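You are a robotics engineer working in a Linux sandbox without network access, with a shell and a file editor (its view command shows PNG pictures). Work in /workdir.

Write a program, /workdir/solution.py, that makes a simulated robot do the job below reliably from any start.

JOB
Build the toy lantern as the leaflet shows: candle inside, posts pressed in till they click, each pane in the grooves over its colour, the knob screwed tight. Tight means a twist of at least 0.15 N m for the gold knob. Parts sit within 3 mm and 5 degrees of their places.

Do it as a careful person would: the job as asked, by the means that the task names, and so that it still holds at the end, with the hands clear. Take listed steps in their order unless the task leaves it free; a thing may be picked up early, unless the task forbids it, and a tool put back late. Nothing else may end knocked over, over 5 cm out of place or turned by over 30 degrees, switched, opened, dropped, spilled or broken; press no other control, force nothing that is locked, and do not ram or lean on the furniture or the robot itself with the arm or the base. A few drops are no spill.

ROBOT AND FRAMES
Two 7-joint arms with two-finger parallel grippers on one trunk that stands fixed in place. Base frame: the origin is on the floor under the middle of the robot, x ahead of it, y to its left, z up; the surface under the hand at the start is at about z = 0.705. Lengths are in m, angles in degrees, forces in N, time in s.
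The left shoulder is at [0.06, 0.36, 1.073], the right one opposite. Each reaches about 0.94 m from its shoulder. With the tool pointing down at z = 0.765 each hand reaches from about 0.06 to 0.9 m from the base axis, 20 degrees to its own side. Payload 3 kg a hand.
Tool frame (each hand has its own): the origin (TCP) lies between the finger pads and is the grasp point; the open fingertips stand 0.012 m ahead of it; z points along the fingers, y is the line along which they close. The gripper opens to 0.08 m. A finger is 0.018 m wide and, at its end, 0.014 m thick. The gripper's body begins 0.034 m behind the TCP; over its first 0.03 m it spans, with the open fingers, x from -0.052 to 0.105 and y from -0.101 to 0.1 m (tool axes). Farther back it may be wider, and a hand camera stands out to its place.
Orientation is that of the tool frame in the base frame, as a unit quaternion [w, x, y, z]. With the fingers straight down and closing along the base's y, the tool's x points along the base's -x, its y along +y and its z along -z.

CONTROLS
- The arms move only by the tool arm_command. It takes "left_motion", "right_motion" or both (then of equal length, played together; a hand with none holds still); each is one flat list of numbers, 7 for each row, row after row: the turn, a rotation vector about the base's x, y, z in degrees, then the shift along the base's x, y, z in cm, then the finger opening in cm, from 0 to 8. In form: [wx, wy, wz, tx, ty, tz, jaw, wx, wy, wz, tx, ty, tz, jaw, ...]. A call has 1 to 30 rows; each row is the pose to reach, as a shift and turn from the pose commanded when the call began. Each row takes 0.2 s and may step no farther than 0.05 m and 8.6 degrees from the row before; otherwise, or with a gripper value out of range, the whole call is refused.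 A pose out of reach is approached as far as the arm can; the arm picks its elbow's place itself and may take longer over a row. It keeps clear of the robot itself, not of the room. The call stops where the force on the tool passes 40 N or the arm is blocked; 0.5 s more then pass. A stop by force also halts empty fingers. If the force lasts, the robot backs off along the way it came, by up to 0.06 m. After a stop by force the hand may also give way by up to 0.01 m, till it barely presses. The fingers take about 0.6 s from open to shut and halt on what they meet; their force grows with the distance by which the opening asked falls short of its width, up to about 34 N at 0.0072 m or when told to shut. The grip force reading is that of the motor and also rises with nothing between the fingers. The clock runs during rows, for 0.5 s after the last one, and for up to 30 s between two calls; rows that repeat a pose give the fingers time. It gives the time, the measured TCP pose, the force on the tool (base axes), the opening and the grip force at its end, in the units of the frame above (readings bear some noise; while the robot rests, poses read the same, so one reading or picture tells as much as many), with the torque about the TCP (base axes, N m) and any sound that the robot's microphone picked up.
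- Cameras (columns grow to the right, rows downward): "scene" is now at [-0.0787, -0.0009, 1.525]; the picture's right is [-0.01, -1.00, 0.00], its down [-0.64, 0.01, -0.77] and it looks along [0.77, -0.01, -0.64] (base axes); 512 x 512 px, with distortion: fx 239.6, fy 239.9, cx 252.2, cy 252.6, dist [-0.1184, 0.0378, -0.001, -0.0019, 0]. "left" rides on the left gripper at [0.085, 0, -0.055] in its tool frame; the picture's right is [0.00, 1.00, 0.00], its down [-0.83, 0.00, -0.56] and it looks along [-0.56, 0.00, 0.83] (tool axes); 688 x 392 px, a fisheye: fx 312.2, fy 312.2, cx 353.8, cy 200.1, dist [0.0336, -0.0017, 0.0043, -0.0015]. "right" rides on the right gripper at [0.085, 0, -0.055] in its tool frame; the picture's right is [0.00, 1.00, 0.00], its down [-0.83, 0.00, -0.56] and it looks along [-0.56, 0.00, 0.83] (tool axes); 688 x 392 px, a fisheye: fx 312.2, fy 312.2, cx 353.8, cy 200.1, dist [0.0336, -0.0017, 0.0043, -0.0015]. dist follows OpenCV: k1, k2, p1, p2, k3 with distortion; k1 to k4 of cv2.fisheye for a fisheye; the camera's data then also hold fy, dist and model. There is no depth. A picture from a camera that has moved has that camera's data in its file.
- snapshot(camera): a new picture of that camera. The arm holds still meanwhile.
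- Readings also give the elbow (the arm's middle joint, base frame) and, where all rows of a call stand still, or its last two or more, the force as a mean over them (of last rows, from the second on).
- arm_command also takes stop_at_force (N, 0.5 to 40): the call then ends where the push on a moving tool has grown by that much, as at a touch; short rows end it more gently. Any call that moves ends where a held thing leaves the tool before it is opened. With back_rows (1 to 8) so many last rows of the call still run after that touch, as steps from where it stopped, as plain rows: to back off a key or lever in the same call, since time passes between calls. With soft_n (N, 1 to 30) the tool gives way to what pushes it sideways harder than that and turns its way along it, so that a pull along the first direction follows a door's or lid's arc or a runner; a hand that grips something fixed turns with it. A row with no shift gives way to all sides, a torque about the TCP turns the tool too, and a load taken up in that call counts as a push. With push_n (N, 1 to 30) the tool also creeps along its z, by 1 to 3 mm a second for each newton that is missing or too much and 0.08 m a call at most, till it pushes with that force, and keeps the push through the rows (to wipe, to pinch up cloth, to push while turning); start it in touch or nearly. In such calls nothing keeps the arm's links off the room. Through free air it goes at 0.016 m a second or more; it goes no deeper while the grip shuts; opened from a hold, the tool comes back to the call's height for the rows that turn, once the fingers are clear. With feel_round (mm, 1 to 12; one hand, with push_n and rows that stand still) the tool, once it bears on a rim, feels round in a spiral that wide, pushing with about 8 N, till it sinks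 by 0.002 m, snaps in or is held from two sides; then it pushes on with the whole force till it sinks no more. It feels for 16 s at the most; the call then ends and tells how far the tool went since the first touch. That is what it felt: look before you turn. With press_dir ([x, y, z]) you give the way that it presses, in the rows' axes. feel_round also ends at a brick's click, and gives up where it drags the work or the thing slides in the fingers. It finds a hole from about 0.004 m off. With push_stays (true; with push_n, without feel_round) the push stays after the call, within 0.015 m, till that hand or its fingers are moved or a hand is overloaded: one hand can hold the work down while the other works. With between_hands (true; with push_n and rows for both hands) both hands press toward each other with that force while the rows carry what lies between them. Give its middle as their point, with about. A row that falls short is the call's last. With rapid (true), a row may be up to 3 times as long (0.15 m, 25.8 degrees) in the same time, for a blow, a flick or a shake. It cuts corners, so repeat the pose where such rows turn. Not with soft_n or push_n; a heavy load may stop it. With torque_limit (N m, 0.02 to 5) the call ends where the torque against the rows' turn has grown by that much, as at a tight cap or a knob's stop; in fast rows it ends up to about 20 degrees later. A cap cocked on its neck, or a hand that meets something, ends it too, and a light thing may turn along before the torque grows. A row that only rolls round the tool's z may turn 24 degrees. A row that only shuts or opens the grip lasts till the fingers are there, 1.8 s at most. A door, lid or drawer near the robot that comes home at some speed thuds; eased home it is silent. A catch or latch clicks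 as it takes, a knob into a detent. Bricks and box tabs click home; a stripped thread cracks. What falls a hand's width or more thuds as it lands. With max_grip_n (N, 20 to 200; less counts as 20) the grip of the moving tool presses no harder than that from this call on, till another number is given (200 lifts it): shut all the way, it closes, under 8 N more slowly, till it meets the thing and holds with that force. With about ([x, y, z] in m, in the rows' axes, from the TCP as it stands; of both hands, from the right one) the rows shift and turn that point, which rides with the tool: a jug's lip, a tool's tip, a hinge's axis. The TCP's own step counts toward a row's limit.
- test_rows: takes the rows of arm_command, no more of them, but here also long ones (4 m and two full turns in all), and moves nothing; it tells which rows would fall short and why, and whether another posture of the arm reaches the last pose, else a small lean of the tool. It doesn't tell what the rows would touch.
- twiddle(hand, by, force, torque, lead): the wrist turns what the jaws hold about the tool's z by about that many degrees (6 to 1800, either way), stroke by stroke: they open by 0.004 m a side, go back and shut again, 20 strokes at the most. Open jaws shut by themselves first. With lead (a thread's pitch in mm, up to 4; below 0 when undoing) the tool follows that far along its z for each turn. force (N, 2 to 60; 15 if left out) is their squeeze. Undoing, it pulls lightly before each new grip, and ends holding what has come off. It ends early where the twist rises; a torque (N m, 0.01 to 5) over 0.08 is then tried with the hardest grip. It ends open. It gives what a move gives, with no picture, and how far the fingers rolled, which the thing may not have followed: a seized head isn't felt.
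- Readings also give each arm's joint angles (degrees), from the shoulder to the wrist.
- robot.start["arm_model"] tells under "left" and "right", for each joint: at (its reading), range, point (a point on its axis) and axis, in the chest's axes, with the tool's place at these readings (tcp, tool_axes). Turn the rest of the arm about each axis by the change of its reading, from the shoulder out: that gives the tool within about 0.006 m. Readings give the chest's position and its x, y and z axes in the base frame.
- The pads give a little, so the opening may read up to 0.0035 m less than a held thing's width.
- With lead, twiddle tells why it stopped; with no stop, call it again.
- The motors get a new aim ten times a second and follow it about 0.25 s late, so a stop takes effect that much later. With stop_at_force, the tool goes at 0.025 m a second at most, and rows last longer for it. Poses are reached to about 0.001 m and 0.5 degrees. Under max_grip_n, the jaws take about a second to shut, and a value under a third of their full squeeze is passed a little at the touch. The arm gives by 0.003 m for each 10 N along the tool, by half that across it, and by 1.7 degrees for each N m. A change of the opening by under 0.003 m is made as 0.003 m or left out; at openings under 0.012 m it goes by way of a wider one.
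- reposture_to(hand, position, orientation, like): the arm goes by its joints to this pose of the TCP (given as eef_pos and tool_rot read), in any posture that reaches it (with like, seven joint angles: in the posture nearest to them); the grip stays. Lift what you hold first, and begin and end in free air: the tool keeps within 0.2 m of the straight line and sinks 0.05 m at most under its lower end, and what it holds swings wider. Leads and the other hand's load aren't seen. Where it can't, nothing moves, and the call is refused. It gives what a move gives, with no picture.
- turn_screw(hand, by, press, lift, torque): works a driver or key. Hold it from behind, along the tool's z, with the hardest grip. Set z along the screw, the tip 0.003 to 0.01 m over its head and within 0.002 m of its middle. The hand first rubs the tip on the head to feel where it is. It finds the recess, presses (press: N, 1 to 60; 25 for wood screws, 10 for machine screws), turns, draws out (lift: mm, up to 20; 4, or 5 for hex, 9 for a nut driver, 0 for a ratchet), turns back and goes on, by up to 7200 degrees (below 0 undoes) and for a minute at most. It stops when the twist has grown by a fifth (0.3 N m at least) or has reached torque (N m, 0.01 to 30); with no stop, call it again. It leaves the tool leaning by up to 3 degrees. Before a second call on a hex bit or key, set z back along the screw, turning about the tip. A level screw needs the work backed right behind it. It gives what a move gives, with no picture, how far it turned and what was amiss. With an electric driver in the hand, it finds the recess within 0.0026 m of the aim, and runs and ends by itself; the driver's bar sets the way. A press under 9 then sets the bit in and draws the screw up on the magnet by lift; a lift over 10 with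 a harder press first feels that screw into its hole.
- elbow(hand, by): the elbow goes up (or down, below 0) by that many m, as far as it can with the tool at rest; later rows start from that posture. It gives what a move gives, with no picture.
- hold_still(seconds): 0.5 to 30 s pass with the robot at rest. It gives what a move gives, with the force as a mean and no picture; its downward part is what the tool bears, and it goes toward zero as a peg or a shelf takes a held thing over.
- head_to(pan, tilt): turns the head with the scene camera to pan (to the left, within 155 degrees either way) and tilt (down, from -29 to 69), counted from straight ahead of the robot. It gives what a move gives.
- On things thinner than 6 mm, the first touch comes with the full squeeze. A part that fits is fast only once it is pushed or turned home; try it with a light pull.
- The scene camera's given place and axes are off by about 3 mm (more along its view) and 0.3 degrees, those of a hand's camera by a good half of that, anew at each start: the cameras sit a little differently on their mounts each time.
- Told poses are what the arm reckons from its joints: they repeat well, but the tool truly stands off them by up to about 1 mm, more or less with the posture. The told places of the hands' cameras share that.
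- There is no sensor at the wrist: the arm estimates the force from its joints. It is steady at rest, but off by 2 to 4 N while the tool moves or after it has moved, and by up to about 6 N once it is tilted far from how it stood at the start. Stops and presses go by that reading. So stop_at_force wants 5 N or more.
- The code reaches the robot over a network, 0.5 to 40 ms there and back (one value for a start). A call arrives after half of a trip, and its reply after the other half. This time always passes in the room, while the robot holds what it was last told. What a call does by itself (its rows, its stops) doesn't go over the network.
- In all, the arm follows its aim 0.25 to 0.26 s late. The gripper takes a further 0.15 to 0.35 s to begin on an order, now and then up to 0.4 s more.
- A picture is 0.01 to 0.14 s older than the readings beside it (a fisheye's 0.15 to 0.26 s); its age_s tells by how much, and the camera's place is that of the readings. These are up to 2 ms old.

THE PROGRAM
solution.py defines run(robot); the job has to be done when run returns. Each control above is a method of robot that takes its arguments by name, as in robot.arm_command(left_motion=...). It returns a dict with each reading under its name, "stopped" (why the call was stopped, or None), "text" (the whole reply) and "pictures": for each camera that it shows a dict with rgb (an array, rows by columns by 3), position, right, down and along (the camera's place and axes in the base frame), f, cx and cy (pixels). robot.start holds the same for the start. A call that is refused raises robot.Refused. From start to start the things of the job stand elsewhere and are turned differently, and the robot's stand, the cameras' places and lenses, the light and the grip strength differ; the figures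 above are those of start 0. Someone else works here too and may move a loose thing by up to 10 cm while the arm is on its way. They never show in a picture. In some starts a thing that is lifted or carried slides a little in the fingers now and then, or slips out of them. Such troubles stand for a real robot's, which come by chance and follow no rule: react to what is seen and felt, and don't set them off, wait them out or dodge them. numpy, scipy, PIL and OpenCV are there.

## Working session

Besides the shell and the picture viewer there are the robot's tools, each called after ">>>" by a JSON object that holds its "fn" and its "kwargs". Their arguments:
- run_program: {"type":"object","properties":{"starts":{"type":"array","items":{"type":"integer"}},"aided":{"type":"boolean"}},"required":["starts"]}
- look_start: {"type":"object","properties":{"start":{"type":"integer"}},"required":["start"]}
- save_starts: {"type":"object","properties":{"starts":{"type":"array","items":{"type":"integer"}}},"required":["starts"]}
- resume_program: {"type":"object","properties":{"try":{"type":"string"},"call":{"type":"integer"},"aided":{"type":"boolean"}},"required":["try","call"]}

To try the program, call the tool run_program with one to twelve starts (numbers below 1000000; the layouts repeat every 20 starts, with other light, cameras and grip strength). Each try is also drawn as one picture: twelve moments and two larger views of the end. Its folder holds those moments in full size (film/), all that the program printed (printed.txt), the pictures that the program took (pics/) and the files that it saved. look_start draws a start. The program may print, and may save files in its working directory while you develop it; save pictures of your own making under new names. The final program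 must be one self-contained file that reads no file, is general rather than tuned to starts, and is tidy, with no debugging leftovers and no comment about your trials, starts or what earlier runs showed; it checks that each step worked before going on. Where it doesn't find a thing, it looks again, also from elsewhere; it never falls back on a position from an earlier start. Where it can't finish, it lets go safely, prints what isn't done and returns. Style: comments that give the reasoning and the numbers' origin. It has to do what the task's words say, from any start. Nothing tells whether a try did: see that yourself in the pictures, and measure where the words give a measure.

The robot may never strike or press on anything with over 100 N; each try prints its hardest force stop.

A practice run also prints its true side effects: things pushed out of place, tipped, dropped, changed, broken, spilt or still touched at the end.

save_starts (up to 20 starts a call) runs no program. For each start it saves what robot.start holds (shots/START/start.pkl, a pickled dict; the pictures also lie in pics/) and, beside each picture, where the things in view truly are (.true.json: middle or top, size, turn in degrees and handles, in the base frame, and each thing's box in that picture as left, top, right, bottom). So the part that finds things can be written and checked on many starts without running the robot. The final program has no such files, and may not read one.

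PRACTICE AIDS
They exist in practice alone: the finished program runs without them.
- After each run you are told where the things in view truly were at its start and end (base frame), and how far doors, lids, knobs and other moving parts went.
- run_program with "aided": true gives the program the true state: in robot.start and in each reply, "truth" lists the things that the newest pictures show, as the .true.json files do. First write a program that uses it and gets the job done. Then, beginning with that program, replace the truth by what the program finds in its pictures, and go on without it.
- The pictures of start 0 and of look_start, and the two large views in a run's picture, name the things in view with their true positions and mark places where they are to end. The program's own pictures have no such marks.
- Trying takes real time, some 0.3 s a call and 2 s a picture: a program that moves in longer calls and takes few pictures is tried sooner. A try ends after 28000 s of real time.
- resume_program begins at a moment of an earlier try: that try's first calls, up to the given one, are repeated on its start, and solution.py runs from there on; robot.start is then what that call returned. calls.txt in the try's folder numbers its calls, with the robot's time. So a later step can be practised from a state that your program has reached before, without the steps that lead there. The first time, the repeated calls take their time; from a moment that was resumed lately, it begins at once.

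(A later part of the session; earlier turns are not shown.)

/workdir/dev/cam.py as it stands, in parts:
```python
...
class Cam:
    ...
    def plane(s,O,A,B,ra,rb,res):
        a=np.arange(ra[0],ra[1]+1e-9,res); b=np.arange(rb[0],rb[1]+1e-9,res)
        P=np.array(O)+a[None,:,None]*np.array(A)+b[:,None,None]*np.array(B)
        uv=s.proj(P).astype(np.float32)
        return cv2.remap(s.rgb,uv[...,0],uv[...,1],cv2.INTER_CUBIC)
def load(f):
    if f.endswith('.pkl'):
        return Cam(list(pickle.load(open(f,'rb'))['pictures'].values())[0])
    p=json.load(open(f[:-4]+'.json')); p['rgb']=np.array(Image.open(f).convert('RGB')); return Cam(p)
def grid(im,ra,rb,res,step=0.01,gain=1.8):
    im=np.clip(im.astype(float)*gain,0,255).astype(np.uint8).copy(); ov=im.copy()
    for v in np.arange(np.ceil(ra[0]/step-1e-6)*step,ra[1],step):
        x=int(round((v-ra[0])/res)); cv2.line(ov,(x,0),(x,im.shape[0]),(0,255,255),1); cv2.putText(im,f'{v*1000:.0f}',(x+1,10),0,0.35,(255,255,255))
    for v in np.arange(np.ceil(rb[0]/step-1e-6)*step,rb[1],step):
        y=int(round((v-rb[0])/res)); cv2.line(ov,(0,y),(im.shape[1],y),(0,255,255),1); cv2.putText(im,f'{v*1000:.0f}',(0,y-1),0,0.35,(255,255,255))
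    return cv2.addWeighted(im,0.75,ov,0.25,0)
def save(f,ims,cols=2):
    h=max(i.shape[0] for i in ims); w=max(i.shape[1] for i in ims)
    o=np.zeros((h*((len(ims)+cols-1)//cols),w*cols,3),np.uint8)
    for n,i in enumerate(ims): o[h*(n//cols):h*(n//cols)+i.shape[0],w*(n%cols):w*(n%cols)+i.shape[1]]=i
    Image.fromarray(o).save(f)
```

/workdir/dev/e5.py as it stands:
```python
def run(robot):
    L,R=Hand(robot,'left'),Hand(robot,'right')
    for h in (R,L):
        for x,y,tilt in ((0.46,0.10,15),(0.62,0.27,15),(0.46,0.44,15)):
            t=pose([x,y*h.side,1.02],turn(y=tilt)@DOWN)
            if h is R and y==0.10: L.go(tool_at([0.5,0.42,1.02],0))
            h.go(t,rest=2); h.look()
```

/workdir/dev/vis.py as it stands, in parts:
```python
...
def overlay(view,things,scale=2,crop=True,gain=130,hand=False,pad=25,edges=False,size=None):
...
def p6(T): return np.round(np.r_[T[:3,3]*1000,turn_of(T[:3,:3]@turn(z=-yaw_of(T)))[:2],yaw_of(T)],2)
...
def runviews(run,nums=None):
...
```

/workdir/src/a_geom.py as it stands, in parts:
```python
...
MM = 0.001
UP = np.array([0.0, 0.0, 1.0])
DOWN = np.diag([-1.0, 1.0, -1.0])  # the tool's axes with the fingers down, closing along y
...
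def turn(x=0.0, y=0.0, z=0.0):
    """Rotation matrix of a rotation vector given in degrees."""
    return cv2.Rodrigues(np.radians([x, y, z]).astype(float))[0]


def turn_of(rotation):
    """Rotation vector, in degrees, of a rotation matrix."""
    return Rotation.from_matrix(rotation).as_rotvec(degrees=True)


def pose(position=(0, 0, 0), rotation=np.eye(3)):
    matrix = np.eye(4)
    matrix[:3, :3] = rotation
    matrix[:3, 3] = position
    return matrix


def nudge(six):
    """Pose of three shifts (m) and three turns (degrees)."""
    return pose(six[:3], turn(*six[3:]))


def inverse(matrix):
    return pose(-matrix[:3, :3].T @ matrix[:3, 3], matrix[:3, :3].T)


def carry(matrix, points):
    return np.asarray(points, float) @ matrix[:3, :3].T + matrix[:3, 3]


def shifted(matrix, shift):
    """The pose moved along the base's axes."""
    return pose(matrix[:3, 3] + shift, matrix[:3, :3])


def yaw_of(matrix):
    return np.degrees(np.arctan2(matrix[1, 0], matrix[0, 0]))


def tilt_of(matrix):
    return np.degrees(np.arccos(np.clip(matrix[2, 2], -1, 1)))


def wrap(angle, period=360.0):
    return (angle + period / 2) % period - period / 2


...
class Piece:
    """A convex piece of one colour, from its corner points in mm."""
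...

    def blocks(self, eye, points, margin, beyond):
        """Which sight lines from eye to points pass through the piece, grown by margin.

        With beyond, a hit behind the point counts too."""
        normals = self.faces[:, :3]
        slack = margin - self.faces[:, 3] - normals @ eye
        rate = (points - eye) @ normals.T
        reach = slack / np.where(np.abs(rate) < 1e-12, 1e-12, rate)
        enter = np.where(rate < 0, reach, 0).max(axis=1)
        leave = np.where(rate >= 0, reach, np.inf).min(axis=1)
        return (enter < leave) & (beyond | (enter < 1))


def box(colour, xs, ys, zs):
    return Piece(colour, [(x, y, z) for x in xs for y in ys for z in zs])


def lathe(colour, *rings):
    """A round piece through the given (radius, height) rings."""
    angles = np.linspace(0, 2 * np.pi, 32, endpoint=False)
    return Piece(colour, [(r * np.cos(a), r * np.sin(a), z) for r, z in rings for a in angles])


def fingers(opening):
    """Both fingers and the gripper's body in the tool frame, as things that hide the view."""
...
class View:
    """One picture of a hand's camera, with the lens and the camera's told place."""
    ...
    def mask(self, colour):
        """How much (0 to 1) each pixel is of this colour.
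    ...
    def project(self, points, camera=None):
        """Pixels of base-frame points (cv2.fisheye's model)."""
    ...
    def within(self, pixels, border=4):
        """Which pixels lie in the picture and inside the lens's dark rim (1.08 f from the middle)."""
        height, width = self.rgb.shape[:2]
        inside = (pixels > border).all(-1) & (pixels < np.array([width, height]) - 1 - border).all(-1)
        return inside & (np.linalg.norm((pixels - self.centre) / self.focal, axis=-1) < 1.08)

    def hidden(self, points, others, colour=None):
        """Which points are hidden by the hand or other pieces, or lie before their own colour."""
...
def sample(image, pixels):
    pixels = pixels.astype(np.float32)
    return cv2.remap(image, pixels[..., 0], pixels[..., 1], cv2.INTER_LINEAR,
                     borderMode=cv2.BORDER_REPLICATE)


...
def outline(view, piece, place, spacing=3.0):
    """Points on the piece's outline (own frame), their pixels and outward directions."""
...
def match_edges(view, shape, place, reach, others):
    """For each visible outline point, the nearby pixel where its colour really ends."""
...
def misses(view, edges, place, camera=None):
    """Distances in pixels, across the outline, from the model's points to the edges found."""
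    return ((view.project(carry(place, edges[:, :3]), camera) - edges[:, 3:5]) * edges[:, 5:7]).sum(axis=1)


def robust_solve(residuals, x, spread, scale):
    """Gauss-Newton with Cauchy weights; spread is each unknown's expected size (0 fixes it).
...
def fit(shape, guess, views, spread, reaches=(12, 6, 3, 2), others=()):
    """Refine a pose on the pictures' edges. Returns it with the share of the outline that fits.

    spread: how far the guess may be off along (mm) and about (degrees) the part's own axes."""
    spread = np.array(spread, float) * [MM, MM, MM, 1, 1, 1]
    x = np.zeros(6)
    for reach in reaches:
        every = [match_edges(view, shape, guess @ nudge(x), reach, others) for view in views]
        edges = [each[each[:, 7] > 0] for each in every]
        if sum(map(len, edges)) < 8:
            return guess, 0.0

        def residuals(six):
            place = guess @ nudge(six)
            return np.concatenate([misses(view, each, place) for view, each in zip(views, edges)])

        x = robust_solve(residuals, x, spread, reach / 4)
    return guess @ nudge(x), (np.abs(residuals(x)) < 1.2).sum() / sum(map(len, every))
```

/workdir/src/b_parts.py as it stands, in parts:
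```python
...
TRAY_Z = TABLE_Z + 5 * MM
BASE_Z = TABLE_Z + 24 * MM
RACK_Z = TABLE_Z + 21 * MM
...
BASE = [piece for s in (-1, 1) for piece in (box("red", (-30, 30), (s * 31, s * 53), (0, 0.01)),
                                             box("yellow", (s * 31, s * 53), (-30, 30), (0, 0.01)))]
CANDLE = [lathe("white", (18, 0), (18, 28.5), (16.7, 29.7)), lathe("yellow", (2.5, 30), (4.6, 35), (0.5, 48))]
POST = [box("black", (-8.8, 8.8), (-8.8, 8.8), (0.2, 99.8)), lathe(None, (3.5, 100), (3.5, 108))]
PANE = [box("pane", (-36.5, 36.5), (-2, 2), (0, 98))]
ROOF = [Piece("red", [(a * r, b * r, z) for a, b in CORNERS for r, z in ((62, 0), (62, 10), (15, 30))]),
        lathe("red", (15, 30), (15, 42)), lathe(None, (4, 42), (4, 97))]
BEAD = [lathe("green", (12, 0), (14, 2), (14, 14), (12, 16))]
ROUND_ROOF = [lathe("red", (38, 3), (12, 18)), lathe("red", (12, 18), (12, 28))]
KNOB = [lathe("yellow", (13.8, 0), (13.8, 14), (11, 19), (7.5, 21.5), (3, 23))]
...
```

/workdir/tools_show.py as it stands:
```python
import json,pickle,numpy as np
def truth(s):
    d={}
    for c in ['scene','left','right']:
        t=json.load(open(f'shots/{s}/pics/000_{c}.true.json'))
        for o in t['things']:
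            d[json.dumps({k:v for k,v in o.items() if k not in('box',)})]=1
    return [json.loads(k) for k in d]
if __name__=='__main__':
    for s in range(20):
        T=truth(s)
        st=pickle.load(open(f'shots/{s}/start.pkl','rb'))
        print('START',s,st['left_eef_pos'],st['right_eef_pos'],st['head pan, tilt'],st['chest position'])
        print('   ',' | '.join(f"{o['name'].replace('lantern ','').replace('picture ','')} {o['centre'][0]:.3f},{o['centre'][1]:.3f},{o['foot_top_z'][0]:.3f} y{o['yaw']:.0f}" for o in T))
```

```bash
cd /workdir
python3 - <<'EOF'
import re
s=open('/workdir/src/a_geom.py').read()
s=s.replace('''    def blocks(self, eye''','''    def distance(self, points):
        """How far points lie outside the piece (below 0: inside); too short off its corners."""
        return (points @ self.faces[:, :3].T + self.faces[:, 3]).max(axis=-1)

    def blocks(self, eye''')
s+='''

# ---------------------------------------------------------------- searching

GRID = 4 * MM  # three to four pixels in the pictures taken from survey height


def sighted(view):
    """The pixels that show the room, not the gripper or the lens's rim."""
    height, width = view.rgb.shape[:2]
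    free = view.within(np.dstack(np.meshgrid(np.arange(width), np.arange(height))), 1).astype(np.float32)
    for piece, place in view.hand:
        cv2.fillPoly(free, [outline(view, piece, place)[1].round().astype(np.int32)], 0)
    return free


def candidates(shape, views, area, height, rotations, count):
    """The places in the area (x and y ranges) that look most like the shape, best first.

    Each view's colours are cast onto level slices through the shape; a place scores by how much
    more of the right colour lies inside the shape than in a band round it."""
    xs, ys = (np.arange(low, high, GRID) for low, high in area)
    cells = np.dstack(np.meshgrid(xs, ys, [0.0], indexing="ij")).reshape(len(xs), len(ys), 3)
    steps = np.arange(-24, 25) * GRID  # wide enough for the square roof's corners
    stencil = np.dstack(np.meshgrid(steps, steps, [0.0], indexing="ij")).reshape(49, 49, 3)
    free = [sighted(view) for view in views]
    scores = np.zeros((len(rotations), len(xs), len(ys)), np.float32)
    colours = {piece.colour for piece in shape} - {None}
    for colour in colours:
        pieces = [piece for piece in shape if piece.colour == colour]
        tall = np.concatenate([piece.points for piece in pieces]) @ rotations[0][2]
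        levels = np.linspace(tall.min(), tall.max(), int(np.clip(np.ptp(tall) / (6 * MM), 1, 5)) + 2)[1:-1]
        slices = []
        for level in levels:
            total, seen = 0, 0
            for view, clear in zip(views, free):
                pixels = view.project(cells + (height + level) * UP)
                weight = sample(clear, pixels)
                total, seen = total + weight * sample(view.mask(colour), pixels), seen + weight
            slices.append(total / np.maximum(seen, 1))
        for score, rotation in zip(scores, rotations):
            gap = np.array([np.min([piece.distance((stencil + level * UP) @ rotation) for piece in pieces], axis=0)
                            for level in levels])
            inside, band = gap < 1.5 * MM, (gap > 4 * MM) & (gap < 12 * MM)
            for picture, kernel in zip(slices, inside / inside.sum() - band / band.sum()):
                score += cv2.filter2D(picture, -1, kernel / len(colours), borderType=cv2.BORDER_CONSTANT)
    best, which = scores.max(axis=0), scores.argmax(axis=0)
    peaks = np.argwhere((best == cv2.dilate(best, np.ones((11, 11)))) & (best > 0.08))
    peaks = sorted(map(tuple, peaks), key=lambda peak: -best[peak])[:count]
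    return [(pose(cells[peak] + height * UP, rotations[which[peak]]), best[peak]) for peak in peaks]
'''
open('/workdir/src/a_geom.py','w').write(s)
EOF
cat > dev/t7.py <<'EOF'
import sys,time
sys.path.insert(0,'/workdir/dev'); sys.path.insert(0,'/workdir')
from vis import *
from tools_show import truth
K={'lantern base':(BASE,BASE_Z,180,1,(8,8,1,0,0,6)),'toy candle':(CANDLE,.7075,0,1,(8,8,2,0,0,0)),'lantern post':(POST,RACK_Z,0,4,(8,8,1,0,0,10)),'picture pane':(PANE,TRAY_Z,180,4,(8,8,1,2,0,6)),
'square lantern roof':(ROOF,.71,90,1,(8,8,2,0,0,6)),'green lantern bead':(BEAD,.7075,0,1,(8,8,2,0,0,0)),'round lantern roof':(ROUND_ROOF,.7075,0,1,(8,8,2,0,0,0)),'gold knob':(KNOB,.7075,0,1,(8,8,2,0,0,0))}
for d in sorted(glob.glob('/workdir/runs/01[56]_*')):
    st=int(d.split('start')[1]); T=truth(st%20)
    if len(sys.argv)>1 and str(st) not in sys.argv[1:]: continue
    V=list(runviews(d).values())
    print('==',st)
    for n,(sh,z,per,cnt,sp) in K.items():
        t0=time.time()
        rots=[turn(z=a) for a in np.arange(0,max(per,1),10)]
        C=candidates(sh,V,((.22,.84),(-.64,.68)),z,rots,cnt+3)
        t1=time.time()
        tr=np.array([o['centre'][:2] for o in T if n in o['name']]).reshape(-1,2)
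        out=[]
        for p,s in C:
            sh_=sorted([fit(sh,p,[v],sp,(6,3,2))[1] for v in V if v.within(v.project(p[:3,3][None]))[0]])[::-1]+[0,0]
            e=np.linalg.norm(tr-p[:2,3],axis=1).min()*1000 if len(tr) else -1
            out.append(f"{'*' if e<12 else ' '}{s:.2f}/{sh_[0]:.2f},{sh_[1]:.2f}"+(f"({e:.0f})" if e<30 else ''))
        print(f'{n[-10:]:10s} {t1-t0:.1f}+{time.time()-t1:.1f}s',' '.join(out))
EOF
python3 dev/t7.py 0 23 27
```

```text
== 0
ntern base 0.5+0.2s *0.80/0.99,0.99(5)  0.29/0.37,0.22  0.24/0.15,0.12  0.23/0.30,0.00
toy candle 0.4+0.1s *0.45/0.98,0.94(3)  0.32/0.25,0.00  0.31/0.00,0.00  0.27/0.00,0.00
ntern post 0.3+0.1s *0.55/1.00,0.98(2) *0.54/1.00,1.00(2) *0.49/0.97,0.91(3) *0.48/0.97,0.67(3)  0.37/0.00,0.00  0.26/0.00,0.00  0.22/0.00,0.00
cture pane 0.6+0.2s *0.44/0.87,0.80(2) *0.40/0.86,0.84(4) *0.37/0.79,0.75(2) *0.32/0.87,0.87(4)  0.28/0.74,0.23  0.27/0.24,0.11  0.26/0.26,0.14
ntern roof 0.4+0.1s *0.36/0.92,0.91(6)  0.22/0.00,0.00  0.20/0.00,0.00  0.20/0.00,0.00
ntern bead 0.3+0.1s *0.83/1.00,1.00(2)  0.73/0.00,0.00  0.56/0.62,0.58  0.36/0.69,0.44
ntern roof 0.2+0.1s  0.54/0.31,0.19  0.51/0.34,0.15  0.50/0.22,0.00  0.46/0.00,0.00
gold knob  0.2+0.1s *0.83/1.00,1.00(3)  0.50/0.33,0.31  0.41/0.56,0.46  0.39/0.64,0.47
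== 23
ntern base 0.4+0.2s *0.79/0.99,0.99(4)  0.35/0.36,0.36  0.27/0.30,0.24  0.23/0.24,0.20
toy candle 0.4+0.0s *0.52/1.00,0.94(6)  0.39/0.00,0.00  0.31/0.25,0.00  0.27/0.22,0.00
ntern post 0.3+0.1s *0.58/0.96,0.90(2) *0.55/1.00,0.93(6) *0.49/0.86,0.80(2) *0.48/0.91,0.78(2)  0.46/0.47,0.00  0.40/0.15,0.00  0.38/0.29,0.00
cture pane 0.6+0.2s *0.74/0.83,0.81(4) *0.56/0.93,0.84(6) *0.52/0.91,0.89(4) *0.46/0.93,0.85(4)  0.39/0.48,0.14  0.37/0.27,0.00  0.30/0.40,0.22
ntern roof 0.4+0.1s *0.38/0.94,0.92(2)  0.29/0.12,0.00  0.26/0.10,0.00  0.24/0.07,0.05
ntern bead 0.2+0.1s *0.77/1.00,0.92(6)  0.59/0.58,0.55  0.43/0.40,0.33  0.41/0.46,0.43
ntern roof 0.2+0.1s  0.61/0.86,0.48 *0.52/1.00,1.00(9)  0.49/0.36,0.28  0.47/0.20,0.15
gold knob  0.2+0.1s *0.72/0.91,0.90(3)  0.54/0.53,0.50  0.54/0.60,0.45  0.54/0.58,0.45
== 27
ntern base 0.4+0.2s *0.74/0.99,0.99(0)  0.35/0.31,0.25  0.25/0.53,0.34  0.23/0.38,0.37
toy candle 0.4+0.1s *0.49/1.00,0.93(2)  0.29/0.70,0.20  0.25/0.00,0.00  0.25/0.45,0.37
ntern post 0.3+0.1s *0.55/0.98,0.95(5) *0.54/0.95,0.93(1) *0.52/0.93,0.91(1)  0.49/0.00,0.00 *0.48/0.95,0.89(4)  0.44/0.42,0.00  0.38/0.00,0.00
cture pane 0.6+0.2s *0.54/0.65,0.61(10) *0.53/0.91,0.89(3)  0.46/0.47,0.42 *0.43/0.83,0.80(6) *0.39/0.84,0.43(10)  0.28/0.11,0.00  0.27/0.64,0.60
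ntern roof 0.4+0.1s *0.38/0.93,0.92(4)  0.29/0.00,0.00  0.28/0.09,0.07  0.28/0.07,0.00
ntern bead 0.2+0.1s *0.83/1.00,1.00(1)  0.63/0.58,0.53  0.42/0.75,0.32  0.38/0.29,0.27
ntern roof 0.2+0.1s  0.58/0.48,0.29 *0.54/1.00,1.00(1)  0.50/0.33,0.27  0.47/0.55,0.21
gold knob  0.2+0.1s *0.76/0.96,0.83(1)  0.47/0.44,0.00  0.46/0.75,0.47  0.42/0.50,0.41
```

```bash
cd /workdir && python3 - <<'EOF'
import numpy as np
from tools_show import truth
seen=set()
for s in range(20):
    T=truth(s)
    for o in T:
        if 'tray' in o['name'] and o['name'] not in seen: seen.add(o['name']); print(o)
    out=[]
    for part,tray in (('lantern post','tray of lantern posts'),('picture pane','tray of lantern panes')):
        P=np.unique(np.array([o['centre'][:2] for o in T if o['name'].endswith(part)]).reshape(-1,2),axis=0)
        t=[o for o in T if o['name']==tray]
        if len(P)==4 and t:
            a=np.radians(t[0]['yaw']); d=P.mean(0)-t[0]['centre'][:2]
            out.append(np.round([1000*(d@[np.cos(a),np.sin(a)]),1000*(d@[-np.sin(a),np.cos(a)])]).tolist())
    print(s,out,end='; ')
EOF
python3 - <<'EOF'
import sys
sys.path.insert(0,'/workdir/dev')
from cam import *
import glob
fs=[f for f in sorted(glob.glob('/workdir/runs/015_start0/pics/*.png')) if '000_' not in f]
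ims=[]
for f,O,yaw in ((fs[4],(0.584,0.304),-94),(fs[1],(0.59,-0.24),-90)):
    c=load(f); a=np.radians(yaw); A=[np.cos(a),np.sin(a),0]; B=[np.sin(a),-np.cos(a),0]
    im=c.plane([*O,0.718],A,B,(-0.17,0.17),(-0.16,0.16),0.0005)
    ims.append(grid(im,(-0.17,0.17),(-0.16,0.16),0.0005,0.02,gain=1.9 if 'left' in f else 1.1))
save('/tmp/m.png',ims)
EOF
```

```text
{'name': 'tray of lantern panes', 'centre': [0.59, -0.24, 0.716], 'size': [0.3, 0.27, 0.023], 'yaw': -90.0, 'tilt': 0, 'foot_top_z': [0.705, 0.728]}
{'name': 'tray of lantern posts', 'centre': [0.584, 0.304, 0.715], 'size': [0.3, 0.27, 0.021], 'yaw': -94.0, 'tilt': 0, 'foot_top_z': [0.705, 0.726]}
0 [[0.0, 60.0], [-80.0, 2.0]]; 1 [[0.0, 60.0], [-80.0, 2.0]]; 2 [[0.0, 60.0]]; 3 [[0.0, 60.0]]; 4 [[0.0, 60.0], [-80.0, 2.0]]; 5 [[-0.0, 61.0], [-80.0, 2.0]]; 6 [[-0.0, 60.0], [-80.0, 2.0]]; 7 [[-80.0, 2.0]]; 8 [[-80.0, 2.0]]; 9 []; 10 [[0.0, 60.0], [-80.0, 2.0]]; 11 [[0.0, 60.0], [-80.0, 2.0]]; 12 [[0.0, 60.0], [-80.0, 2.0]]; 13 [[-0.0, 60.0], [-80.0, 2.0]]; 14 [[-80.0, 2.0]]; 15 [[0.0, 60.0]]; 16 [[-80.0, 2.0]]; 17 [[-0.0, 60.0], [-80.0, 1.0]]; 18 [[0.0, 60.0]]; 19 [[0.0, 60.0], [-80.0, 2.0]]; 
```

View /tmp/m.png

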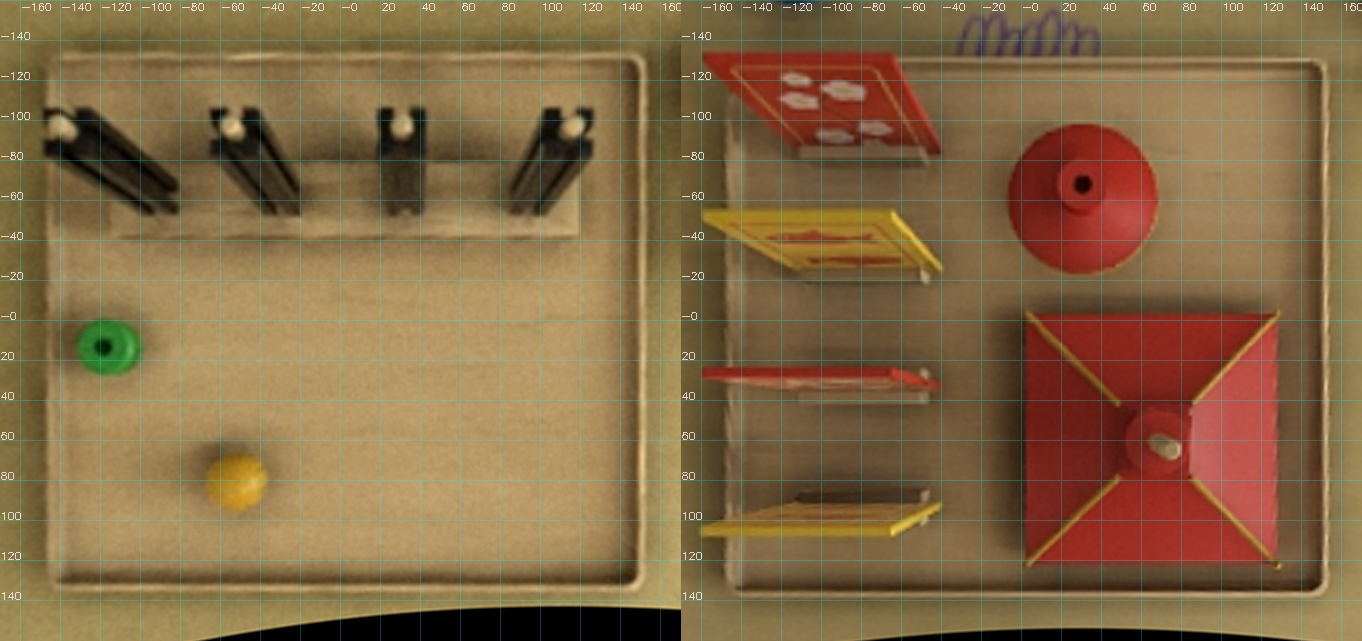

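```bash
cd /workdir
cat > src/b_parts.py <<'EOF'


# ---------------------------------------------------------------- the parts
# Sizes in mm, measured in calibrated close-up pictures. Each part's origin is the middle of the
# face that it stands on (the base's: of its top face), with z up.

TABLE_Z = 0.705
TRAY_Z = TABLE_Z + 5 * MM
BASE_Z = TABLE_Z + 24 * MM
RACK_Z = TABLE_Z + 21 * MM
CORNERS = [(-1, -1), (1, -1), (1, 1), (-1, 1)]


class Kind:
    """A kind of part and how it is handled. Lengths are given in mm.

    period: the turn about z after which it looks the same (0: round); floors: heights that it may
    stand at; grasp: the TCP's height over its origin; width: between the shut fingers;
    entry: its height over its seat at which it meets its hole, groove or rod."""

    def __init__(self, name, shape, period=0, floors=(TABLE_Z, TRAY_Z), grasp=0, width=0, entry=0):
        self.name, self.shape, self.period, self.floors = name, shape, period, floors
        self.grasp, self.width, self.entry = grasp * MM, width * MM, entry * MM
        heights = np.concatenate([piece.points[:, 2] for piece in shape])
        self.bottom, self.top = heights.min(), heights.max()
        self.opening = self.width + 18 * MM


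BASE = Kind("base", [piece for s in (-1, 1) for piece in (box("red", (-30, 30), (s * 31, s * 53), (0, 0.01)),
                                                          box("yellow", (s * 31, s * 53), (-30, 30), (0, 0.01)))]
            + [box(None, (-60, 60), (-60, 60), (-24, -3))], period=180, floors=(BASE_Z,))
CANDLE = Kind("candle", [lathe("white", (18, 0), (18, 28.5), (16.7, 29.7)),
                         lathe("yellow", (2.5, 30), (4.6, 35), (0.5, 48))], grasp=24, width=35.5, entry=6)
POST = Kind("post", [box("black", (-8.8, 8.8), (-8.8, 8.8), (0.2, 99.8)), lathe(None, (3.5, 100), (3.5, 108)),
                     box(None, (-4.5, 4.5), (-4.5, 4.5), (-12, 0))],
            period=90, floors=(RACK_Z,), grasp=88, width=18, entry=12)
RED_PANE, YELLOW_PANE = (Kind(colour + " pane", [box("pane", (-36.5, 36.5), (-2, 2), (0, 98))], period=180,
                              floors=(TRAY_Z,), grasp=88, width=4, entry=100) for colour in ("red", "yellow"))
ROOF = Kind("square roof", [Piece("red", [(a * r, b * r, z) for a, b in CORNERS for r, z in ((62, 0), (62, 10), (15, 30))]),
                            lathe("red", (15, 30), (15, 42)), lathe(None, (4, 42), (4, 97))],
            period=90, grasp=70, width=8, entry=8)
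BEAD = Kind("bead", [lathe("green", (12, 0), (14, 2), (14, 14), (12, 16))], grasp=16, width=27, entry=55)
ROUND_ROOF = Kind("round roof", [lathe("red", (38, 3), (12, 18)), lathe("red", (12, 18), (12, 28))],
                  grasp=32, width=23, entry=39)
KNOB = Kind("knob", [lathe("yellow", (13.8, 0), (13.8, 14), (11, 19), (7.5, 21.5), (3, 23))],
            grasp=14, width=27.5, entry=11)
PANES = (RED_PANE, YELLOW_PANE)


def seat(x, y, z, yaw=0):
    return pose(np.array([x, y, z]) * MM, turn(z=yaw))


# The leaflet's steps in its order, each with the part's place on the base. The base's red fields
# lie at its y = 42 and -42 mm, the yellow ones at its x.
STEPS = [(CANDLE, seat(0, 0, 0)),
         *[(POST, seat(42 * a, 42 * b, 0)) for a, b in CORNERS],
         (RED_PANE, seat(0, 42, 0)), (RED_PANE, seat(0, -42, 0)),
         (YELLOW_PANE, seat(42, 0, 0, 90)), (YELLOW_PANE, seat(-42, 0, 0, 90)),
         (ROOF, seat(0, 0, 100)), (BEAD, seat(0, 0, 142)), (ROUND_ROOF, seat(0, 0, 158)), (KNOB, seat(0, 0, 186))]


def tray(middle):
    """The rim of a tray (300 x 270 mm, 17 mm high) round this middle."""
    x, y = middle
    return [box(None, (x + s * 130, x + s * 135), (y - 150, y + 150), (0, 17)) for s in (-1, 1)] + \
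           [box(None, (x - 135, x + 135), (y + s * 145, y + s * 150), (0, 17)) for s in (-1, 1)]


# Each tray with its rack, from the middle of the row of parts that stands in it.
POST_TRAY = tray((-60, 0)) + [box(None, (-20, 20), (-118, 118), (0, 21))]
PANE_TRAY = tray((0, -80)) + [box(None, (x - 8, x + 8), (-32, 32), (0, 23)) for x in (-90, -30, 30, 90)]


def moved(shape, place):
    """The shape's pieces, set at this pose."""
    return [Piece(piece.colour, carry(place, piece.points) / MM) for piece in shape]


def placed(shape, place):
    return [(piece, place) for piece in shape]
EOF
cat > src/c_hand.py <<'EOF'


# ---------------------------------------------------------------- moving

class Slipped(Exception):
    """The part that was being carried is no longer in the fingers."""


class Hand:
    """One arm with its gripper and camera. Poses are the tool's, in the base frame."""

    def __init__(self, robot, name):
        self.robot, self.name = robot, name
        self.side = 1 if name == "left" else -1
        self.middle = -75 * self.side  # the yaw in the middle of the last joint's range
        self.mount = np.zeros(6)  # how the camera truly sits against its told place
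        self.jaw = 0.08
        self.holds = None  # the kind of part in the fingers
        self.grip = None  # its pose in the tool frame
        self.take_in(robot.start)

    def take_in(self, reply):
        w, x, y, z = reply[self.name + "_tool_rot"]
        self.now = pose(reply[self.name + "_eef_pos"], Rotation.from_quat([x, y, z, w]).as_matrix())
        self.force = np.array(reply[self.name + "_ft_force"])
        self.twist = reply[self.name + "_torque"][2]
        self.width = reply[self.name + "_grip_width"]
        self.reply = reply
        if self.holds and self.width < self.holds.width / 3:
            self.holds = None
            raise Slipped
        return reply

    def yaw(self, tool):
        """The tool's turn about the vertical (0: camera toward the robot), without a jump
        within the last joint's range."""
        closing = tool[:3, 1]
        return self.middle + wrap(np.degrees(np.arctan2(-closing[0], closing[1])) - self.middle)

    def play(self, poses, **options):
        """One arm_command through these poses, a row each."""
        rows = []
        for each in poses:
            rows += [*turn_of(each[:3, :3] @ self.now[:3, :3].T),
                     *(100 * (each[:3, 3] - self.now[:3, 3])), 100 * self.jaw]
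        motion = {self.name + "_motion": [round(float(value), 4) for value in rows]}
        return self.take_in(self.robot.arm_command(**motion, **options))

    def go(self, *targets, step=0.04, rest=0, **options):
        """Straight lines through the targets, then so many rows at rest."""
        poses, last = [], self.now
        for target in targets:
            swing = self.yaw(target) - self.yaw(last)
            lean = turn_of((turn(z=swing) @ last[:3, :3]).T @ target[:3, :3])
            shift = target[:3, 3] - last[:3, 3]
            count = int(np.ceil(max(np.linalg.norm(shift) / step, (abs(swing) + np.linalg.norm(lean)) / 8, 1)))
            poses += [pose(last[:3, 3] + s * shift, turn(z=s * swing) @ last[:3, :3] @ turn(*(s * lean)))
                      for s in np.arange(1, count + 1) / count]
            last = target
        poses += [last] * rest
        # A call takes 30 rows, and its turns must stay well under 180 degrees.
        for chunk in np.array_split(np.array(poses), (len(poses) + 19) // 20):
            reply = self.play(chunk, **options)
            if reply["stopped"]:
                break
        return reply

    def trim(self, target):
        """Go to the target, and once more if need be: the joints settle up to 0.5 mm off."""
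        for _ in range(2):
            self.go(target, rest=2)
            if np.linalg.norm((self.now - target)[:2, 3]) < 0.4 * MM:
                break

    def roll(self, degrees, step=23, **options):
        """Turn about the vertical on the spot. Returns how far the tool really turned."""
        start, left = self.yaw(self.now), degrees
        while abs(left) > 0.5:
            part = np.clip(left, -25 * step, 25 * step).clip(-160, 160)
            shares = np.arange(1, np.ceil(abs(part) / step) + 1) / np.ceil(abs(part) / step)
            left -= part
            if self.play([pose(self.now[:3, 3], turn(z=s * part) @ self.now[:3, :3]) for s in shares],
                         **options)["stopped"]:
                break
        return self.yaw(self.now) - start

    def set_jaw(self, opening, **options):
        self.jaw = opening
        return self.play([self.now], **options)

    def look(self):
        picture = self.robot.snapshot(camera=self.name)["pictures"][self.name]
        view = View(picture, self.width, self.mount)
        self.now = view.tool  # told ten times finer than in the readings
        return view


def tool_at(position, yaw, lean=0):
    """The tool pointing down, or leaning about its closing line (above 0: away from its camera)."""
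    return pose(position, turn(z=yaw) @ turn(y=lean) @ DOWN)


def at_height(tool, z):
    return shifted(tool, (z - tool[2, 3]) * UP)


def calibrate(hand, views, base):
    """Find how the hand's camera really sits, from views of the base with the tool turned.

    The cameras sit about 2 mm and 0.2 degrees off; the base lies level on the table."""
    edges = []
    for view in views:
        place, _ = fit(BASE.shape, base, [view], (10, 10, 5, 1, 1, 5))
        found = match_edges(view, BASE.shape, place, 2, ())
        edges.append(found[found[:, 7] > 0])
    base = pose([*base[:2, 3], BASE_Z], turn(z=yaw_of(base)))

    def residuals(x):
        return np.concatenate([misses(view, each, base @ nudge(x[:6]), view.told @ nudge(x[6:]))
                               for view, each in zip(views, edges)])

    x = np.zeros(12)
    spread = np.array([10 * MM, 10 * MM, 0.7 * MM, 0.1, 0.1, 5, 2 * MM, 2 * MM, 2 * MM, 0.2, 0.2, 0.2])
    for scale in (5, 1, 0.5):
        x = robust_solve(residuals, x, spread, scale)
    hand.mount = x[6:]
    return base @ nudge(x[:6]), np.mean(np.abs(residuals(x)) < 1)


# ---------------------------------------------------------------- keeping clear

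def hand_points(opening):
    """Points over the surface of fingers, gripper, camera and wrist (tool frame)."""
    boxes = [((-32, 32), (-102, 102), (-70, -34)), ((-54, -20), (-19, 19), (-85, -44)),
             ((30, 113), (-16, 16), (-85, -48)), ((-50, 50), (-50, 50), (-130, -110)),
             ((-88, 88), (-88, 88), (-190, -180))]
    for side in (-1, 1):
        y = opening / MM / 2
        boxes += [((-10, 10), (side * y, side * (y + 14)), (-10, 12)),
                  ((-12, 12), (side * y, side * (y + 27)), (-34, -10))]
    return MM * np.concatenate([np.stack(np.meshgrid(*[np.linspace(a, b, int(abs(b - a) / 7) + 2) for a, b in each]),
                                         axis=-1).reshape(-1, 3) for each in boxes])


class Relief:
    """How high things stand round a point of the table, in 2 mm cells."""

    def __init__(self, things, middle):
        self.corner = middle[:2] - 0.3
        self.heights = np.full((300, 300), TABLE_Z, np.float32)
        for piece, place in things:
            points = carry(place, piece.points)
            layer = np.zeros_like(self.heights)
            cv2.fillConvexPoly(layer, cv2.convexHull(self.cells(points)), points[:, 2].max())
            np.maximum(self.heights, layer, out=self.heights)
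        self.grown = {}

    def cells(self, points):
        return ((points[:, :2] - self.corner) / (2 * MM)).round().astype(np.int32)

    def room(self, points):
        """How many mm (up to 16) the points may be off sideways and still clear everything."""
        columns, rows = self.cells(points).clip(0, 299).T
        for margin in (16, 10, 6, 2):
            if margin not in self.grown:
                disc = cv2.getStructuringElement(cv2.MORPH_ELLIPSE, (margin + 1, margin + 1))
                self.grown[margin] = cv2.dilate(self.heights, disc)
            if (points[:, 2] > self.grown[margin][rows, columns] + 1.5 * MM).all():
                return margin
        return 0


def best_tool(hand, tools, opening, things):
    """Of these poses, one that the hand can sink to from above: with room round it, upright
    if possible, and with the camera toward the robot or the arm's own side."""
    relief, points = Relief(things, tools[0][:3, 3]), hand_points(opening)
    penalty = {16: 0, 10: 60, 6: 160, 2: 400, 0: 5000}

    def cost(tool):
        yaw, lean = hand.yaw(tool), 180 - tilt_of(tool)
        strain = abs(yaw - hand.middle / 3) + 1000 * (abs(yaw - hand.middle) > 150)
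        return penalty[relief.room(carry(tool, points))] + strain + 10 * lean

    return min(tools, key=cost)
EOF
cat > src/d_scene.py <<'EOF'


# ---------------------------------------------------------------- what stands where

TABLE_AREA = ((0.20, 0.86), (-0.66, 0.70))


class Part:
    def __init__(self, kind, place):
        self.kind, self.place = kind, place


def slack(kind, shift, degrees):
    """A spread for fit: a standing part may be shifted and turned, and a pane leans in its rack."""
    return shift, shift, 0.5, 2 * (kind in PANES), 0, degrees * (kind.period > 0)


def refine(kind, guess, views, others=(), shift=8):
    """Fit a standing part on each floor that it may stand on, and keep the best."""
    fits = [fit(kind.shape, at_height(guess, z), views, slack(kind, shift, 8), others=others) for z in kind.floors]
    return max(fits, key=lambda each: each[1])


def showing(views, shape, place):
    """The views that have most of the shape in sight."""
    corners = carry(place, np.concatenate([piece.points for piece in shape if piece.colour]))
    return [view for view in views
            if np.mean(view.within(view.project(corners)) & ~view.hidden(corners, ())) > 0.7]


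def find(kind, views, count, area=TABLE_AREA, allowed=lambda place: True):
    """Up to count parts of this shape, best first, as (pose, how well it fits).

    A true part fits in every view; the toys and the leaflet's drawings fit in one at most."""
    rotations = [turn(z=yaw) for yaw in range(0, max(kind.period, 1), 10)]
    results = []
    for guess, _ in candidates(kind.shape, views, area, np.mean(kind.floors), rotations, 16 + count):
        seen = showing(views, kind.shape, guess)
        if seen and allowed(guess):
            place, _ = refine(kind, guess, seen)
            shares = sorted(fit(kind.shape, place, [view], (2, 2, 1, 1, 1, 2), (4, 2))[1] for view in seen)
            results.append((place, np.mean([0.4, *shares][-2:])))
    found = []
    for place, share in sorted(results, key=lambda each: -each[1]):
        if share > 0.66 and all(apart(place, other) > 0.025 for other, _ in found):
            found.append((place, share))
    return found[:count]


def apart(one, other):
    return np.linalg.norm((one - other)[:2, 3])


def pane_kind(place, views):
    """A pane's colour is the one that covers most of it; the other is its print."""
    points = carry(place, MM * np.array([(x, 0, z) for x in range(-33, 34, 6) for z in range(30, 97, 6)]))
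    red = sum((sample(view.mask("red"), view.project(points)[None])
               - sample(view.mask("yellow"), view.project(points)[None])).sum()
              for view in showing(views, RED_PANE.shape, place) or views)
    return RED_PANE if red > 0 else YELLOW_PANE


def row_pose(parts, along):
    """The pose on the table of a full row of four parts (60 mm apart) along the x or y axis."""
    if len(parts) == 4:
        points = np.array(sorted((part.place[:2, 3] for part in parts), key=lambda point: point[along]))
        if np.allclose(np.linalg.norm(np.diff(points, axis=0), axis=1), 0.06, atol=0.008):
            x, y = points[-1] - points[0]
            return pose([*points.mean(axis=0), TABLE_Z], turn(z=np.degrees(np.arctan2(y, x)) - 90 * along))
    return None


class Scene:
    """The lantern as far as it is built, the loose parts and the trays."""

    def __init__(self):
        self.base = None
        self.built = []  # as (kind, seat)
        self.lantern = list(BASE.shape)  # in the base's own frame
        self.loose = []
        self.trays = {}

    def add(self, kind, place):
        self.built.append((kind, place))
        self.lantern += moved(kind.shape, place)

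    def things(self, but=None):
        """Every piece that stands on the table, as (piece, pose)."""
        return [*placed(self.lantern, self.base), *sum(self.trays.values(), []),
                *[each for part in self.loose if part is not but for each in placed(part.kind.shape, part.place)]]

    def top(self):
        return max(carry(place, piece.points)[:, 2].max() for piece, place in self.things())

    def near(self, place, but=None):
        """The coloured pieces close enough to hide a part at this place or to blend with it."""
        return [(piece, at) for piece, at in self.things(but)
                if piece.colour and np.linalg.norm(carry(at, piece.points.mean(axis=0))[:2] - place[:2, 3]) < 0.17]

    def find_lantern(self, views):
        """Look for the lantern all over the table: by its fields, or by its roof once that hides them."""
        roofed = (ROOF in [kind for kind, _ in self.built])
        kind = Kind("lantern", moved(ROOF.shape, seat(0, 0, 100)), 90, BASE.floors) if roofed else BASE
        rotations = [turn(z=yaw) for yaw in range(0, kind.period, 10)]
        best = 0.5
        for guess, _ in candidates(kind.shape, views, TABLE_AREA, BASE_Z, rotations, 5):
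            # Of the turns that look alike, the one nearest to the last keeps the seats' order.
            yaws = yaw_of(guess) + np.arange(0, 360, kind.period)
            last = 0 if self.base is None else yaw_of(self.base)
            for yaw in sorted(yaws, key=lambda each: abs(wrap(each - last))):
                place, share = fit(self.lantern, pose(guess[:3, 3], turn(z=yaw)),
                                   showing(views, kind.shape, guess), slack(BASE, 8, 8))
                if share > best + 0.02:
                    best, found = share, place
        if best > 0.5:
            self.base = found
        return best > 0.5

    def find_parts(self, views):
        """Look for all parts that are not built in yet."""
        def outside(place):
            return np.abs((inverse(self.base) @ place)[:2, 3]).max() > 0.06

        wanted = [kind for kind, _ in STEPS[len(self.built):]]
        self.loose = []
        for kind in dict.fromkeys(RED_PANE if kind in PANES else kind for kind in wanted):
            count = sum(each is kind or (each in PANES and kind in PANES) for each in wanted)
            self.loose += [Part(pane_kind(place, views) if kind in PANES else kind, place)
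                           for place, _ in find(kind, views, count, allowed=outside)]
        for along, kinds, shape in ((0, PANES, PANE_TRAY), (1, (POST,), POST_TRAY)):
            place = row_pose([part for part in self.loose if part.kind in kinds], along)
            if place is not None:
                self.trays[along] = placed(shape, place)
EOF
python3 - <<'EOF'
s=open('/workdir/src/a_geom.py').read()
s=s.replace('''        if sum(map(len, edges)) < 8:''','''        if sum(map(len, edges)) < 8:''')
open('/workdir/src/a_geom.py','w').write(s)
EOF
cat > dev/t8.py <<'EOF'
import sys,time
sys.path.insert(0,'/workdir/dev'); sys.path.insert(0,'/workdir')
from vis import *
import vis
from tools_show import truth
N={'candle':'toy candle','post':'lantern post','red pane':'red picture pane','yellow pane':'yellow picture pane','square roof':'square lantern roof','bead':'green lantern bead','round roof':'round lantern roof','knob':'gold knob'}
_f=vis.find; SH=[]
def f2(kind,views,count,**k):
    r=_f(kind,views,count+1,**k); SH.append(kind.name[:4]+':'+','.join(f'{s:.2f}' for p,s in r[:count])+(f' X{r[count][1]:.2f}' if len(r)>count else '')); return r[:count]
vis.find=f2
for d in sorted(glob.glob('/workdir/runs/01[56]_*')):
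    st=int(d.split('start')[1]); T=truth(st%20)
    if len(sys.argv)>1 and str(st) not in sys.argv[1:]: continue
    V=list(runviews(d).values()); SH.clear()
    S=Scene(); t0=time.time(); ok=S.find_lantern(V); S.find_parts(V)
    b=[o for o in T if o['name']=='lantern base'][0]
    out=[f"base {np.linalg.norm(S.base[:2,3]-b['centre'][:2])*1000:.0f}/{wrap(yaw_of(S.base)-b['yaw'],180):.0f}"]
    for p in S.loose:
        tr=np.array([[*o['centre'][:2],o['foot_top_z'][0]] for o in T if o['name']==N[p.kind.name]]).reshape(-1,3)
        if not len(tr): out.append(p.kind.name[:4]+' ?'); continue
        e=np.linalg.norm(tr[:,:2]-p.place[:2,3],axis=1); k=e.argmin()
        out.append(f"{p.kind.name[:4]} {e[k]*1000:.0f}"+(f"z{(p.place[2,3]-tr[k,2])*1000:.0f}" if p.kind is not POST and abs(p.place[2,3]-tr[k,2])>.002 else ''))
    print(st,f'{time.time()-t0:.0f}s',len(S.loose),len(S.trays),' '.join(out)); print('    ',' '.join(SH))
EOF
python3 dev/t8.py
```

```text
0 6s 12 1 base 2/-0 cand 2 post 2 post 3 post 3 red  3 yell 3 red  3 yell 2 squa 4 bead 2 roun 3 knob 2
     cand:0.96 post:0.90,0.85,0.80 red :0.87,0.86,0.86,0.84 squa:0.92 bead:1.00 roun:0.83 knob:1.00
21 6s 10 0 base 2/0 cand 2z4 post 1 post 2 yell 2 yell 1 red  2 squa 2 bead 3 roun 1 knob 3
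     cand:0.99 post:0.68,0.67 red :0.82,0.79,0.74 squa:0.94 bead:1.00 roun:0.97 knob:1.00
23 7s 10 1 base 3/-0 cand 3 post 3 post 3 yell 4 red  5 yell 5 red  4 squa 4 roun 3 knob 2
     cand:0.98 post:0.94,0.76 red :0.92,0.91,0.88,0.85 squa:0.92 bead: roun:1.00 knob:0.90
24 7s 13 2 base 3/0 cand 1 post 2 post 1 post 1 post 3 yell 1 red  7 yell 4 red  5 squa 3z-4 bead 2z5 roun 3z-5 knob 3
     cand:0.96 post:0.94,0.88,0.83,0.78 red :0.87,0.84,0.76,0.72 squa:0.87 bead:1.00 roun:1.00 knob:0.90
25 6s 12 1 base 1/0 cand 1 post 1 post 1 post 2 red  1 yell 1 red  2 yell 1 squa 1 bead 1 roun 0z-5 knob 1
     cand:0.99 post:0.95,0.95,0.82 red :0.85,0.79,0.78,0.75 squa:0.92 bead:1.00 roun:1.00 knob:0.93
26 7s 12 1 base 2/-0 cand 3 post 3 post 3 post 3 yell 2 yell 1 red  6 red  4 squa 2 bead 3 roun 2 knob 3
     cand:0.93 post:0.97,0.88,0.86 red :0.95,0.86,0.84,0.76 squa:0.91 bead:0.98 roun:1.00 knob:1.00
27 7s 13 2 base 2/0 cand 2 post 3 post 2 post 2 post 2 yell 3 red  2 red  2 yell 6 squa 2 bead 1 roun 1 knob 1z5
     cand:0.96 post:0.95,0.94,0.94,0.91 red :0.93,0.84,0.81,0.72 squa:0.91 bead:1.00 roun:1.00 knob:0.90
28 6s 12 1 base 2/0 cand 5 post 4 post 1 post 3 red  1 yell 2 yell 2 red  1 squa 2 bead 2 roun 2 knob 4
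     cand:0.95 post:0.97,0.95,0.78 red :0.86,0.84,0.80,0.80 squa:0.89 bead:1.00 roun:1.00 knob:0.90
29 7s 13 2 base 2/-1 cand 3 post 2 post 3 post 2 post 3 yell 1 red  3 red  2 yell 1 squa 2 bead 1 roun 3z-4 knob 2
     cand:0.99 post:0.94,0.94,0.92,0.92 red :0.88,0.87,0.85,0.83 squa:0.92 bead:0.90 roun:1.00 knob:0.97
30 6s 13 2 base 3/-0 cand 5 post 3 post 3 post 3 post 3 red  4 yell 2 yell 2 red  1 squa 2 bead 4 roun 4 knob 3z-5
     cand:1.00 post:0.99,0.96,0.90,0.70 red :0.90,0.86,0.85,0.78 squa:0.89 bead:1.00 roun:1.00 knob:1.00
31 6s 13 2 base 1/-0 cand 1 post 0 post 1 post 3 post 3 yell 6 red  1 yell 1 red  2 squa 1 bead 1 roun 1 knob 2
     cand:0.96 post:0.95,0.91,0.79,0.68 red :0.88,0.86,0.83,0.79 squa:0.93 bead:1.00 roun:1.00 knob:0.98
```

```bash
cd /workdir && python3 - <<'EOF'
s=open('/workdir/src/d_scene.py').read()
s=s.replace('''    """Fit a standing part on each floor that it may stand on, and keep the best."""
    fits = [fit(kind.shape, at_height(guess, z), views, slack(kind, shift, 8), others=others) for z in kind.floors]
''','''    """Fit a standing part on each floor that it may stand on, and keep the best.

    A post is too slim for the search to tell its turn, so it is fitted from three."""
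    fits = [fit(kind.shape, at_height(guess, z) @ pose(rotation=turn(z=yaw)), views, slack(kind, shift, 12), others=others)
            for z in kind.floors for yaw in ((0, -30, 30) if kind is POST else (0,))]
''')
open('/workdir/src/d_scene.py','w').write(s)
EOF
python3 dev/t8.py 0 21 23 25 26 28; python3 - <<'EOF'
import sys
sys.path.insert(0,'/workdir/dev')
from vis import *
V=list(runviews('/workdir/runs/016_start23').values())
p=pose([.319,.538,.705])
for v in V: print(v.project(p[:3,3][None]).round(), len(showing([v],BEAD.shape,p)), fit(BEAD.shape,p,[v],(8,8,1,0,0,0))[1])
print([(p6(a)[:2],round(b,2)) for a,b in candidates(BEAD.shape,V,TABLE_AREA,.7075,[np.eye(3)],5)])
EOF
```

```text
0 6s 13 2 base 2/-0 cand 2 post 2 post 2 post 2 post 3 red  3 yell 3 red  3 yell 2 squa 4 bead 2 roun 3 knob 2
     cand:0.96 post:0.97,0.94,0.93,0.84 red :0.86,0.85,0.84,0.84 squa:0.92 bead:1.00 roun:0.83 knob:1.00
21 6s 11 0 base 2/0 cand 2z4 post 3 post 1 post 2 yell 2 yell 1 red  2 squa 2 bead 3 roun 1 knob 3
     cand:0.99 post:0.83,0.68,0.67 red :0.82,0.80,0.76 squa:0.94 bead:1.00 roun:0.97 knob:1.00
23 7s 12 2 base 3/-0 cand 3 post 3 post 3 post 3 post 3 yell 4 red  5 yell 5 red  4 squa 4 roun 3 knob 2
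     cand:0.98 post:0.95,0.91,0.83,0.81 red :0.92,0.91,0.86,0.84 squa:0.93 bead: roun:1.00 knob:0.90
25 6s 13 2 base 1/0 cand 1 post 1 post 1 post 0 post 2 red  1 yell 1 red  2 yell 1 squa 1 bead 1 roun 0z-5 knob 1
     cand:0.99 post:0.98,0.96,0.95,0.68 red :0.85,0.80,0.77,0.77 squa:0.91 bead:1.00 roun:1.00 knob:0.93
26 6s 13 2 base 2/-0 cand 3 post 3 post 3 post 3 post 2 yell 2 yell 1 red  6 red  4 squa 2 bead 3 roun 2 knob 3
     cand:0.93 post:0.97,0.96,0.88,0.82 red :0.94,0.86,0.83,0.78 squa:0.91 bead:0.98 roun:1.00 knob:1.00
28 7s 12 1 base 2/0 cand 5 post 4 post 4 post 0 red  1 yell 2 yell 2 red  1 squa 2 bead 2 roun 2 knob 4
     cand:0.95 post:0.97,0.92,0.78 red :0.86,0.84,0.79,0.78 squa:0.89 bead:1.00 roun:1.00 knob:0.90
[[694.  93.]] 0 0.0
[[732.  36.]] 0 0.0
[[753. 120.]] 0 0.0
[[632.  76.]] 1 1.0
[[548. -52.]] 0 0.0
[[434.  41.]] 1 0.875
[(array([320., 532.]), np.float32(0.77)), (array([ 656., -352.]), np.float32(0.59)), (array([728., -52.]), np.float32(0.43)), (array([692., -60.]), np.float32(0.41)), (array([708., -92.]), np.float32(0.41))]
```

```bash
cd /workdir && python3 - <<'EOF'
import sys
sys.path.insert(0,'/workdir/dev')
from vis import *
V=list(runviews('/workdir/runs/016_start23').values())
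g=candidates(BEAD.shape,V,TABLE_AREA,.7075,[np.eye(3)],5)[0][0]
seen=showing(V,BEAD.shape,g); print(len(seen))
p,s=refine(BEAD,g,seen); print(p6(p),s)
for v in seen:
    q,s=fit(BEAD.shape,p,[v],(2,2,1,1,1,2),(4,2)); print(p6(q),s)
    q,s=fit(BEAD.shape,p,[v],(8,8,1,0,0,0)); print(p6(q),s)
save('/tmp/m.png',[overlay(v,[(BEAD.shape,p)],size=300) for v in seen])
EOF
```

```text
2
[318.91 535.2  709.92   0.     0.     0.  ] 0.7
[318.59 532.53 709.17   0.09   0.01  -0.02] 0.375
[319.51 526.83 709.71   0.     0.     0.  ] 1.0
[319.04 535.35 709.88   0.02   0.04  -0.  ] 0.875
[319.05 535.37 709.88   0.     0.     0.  ] 0.875
```

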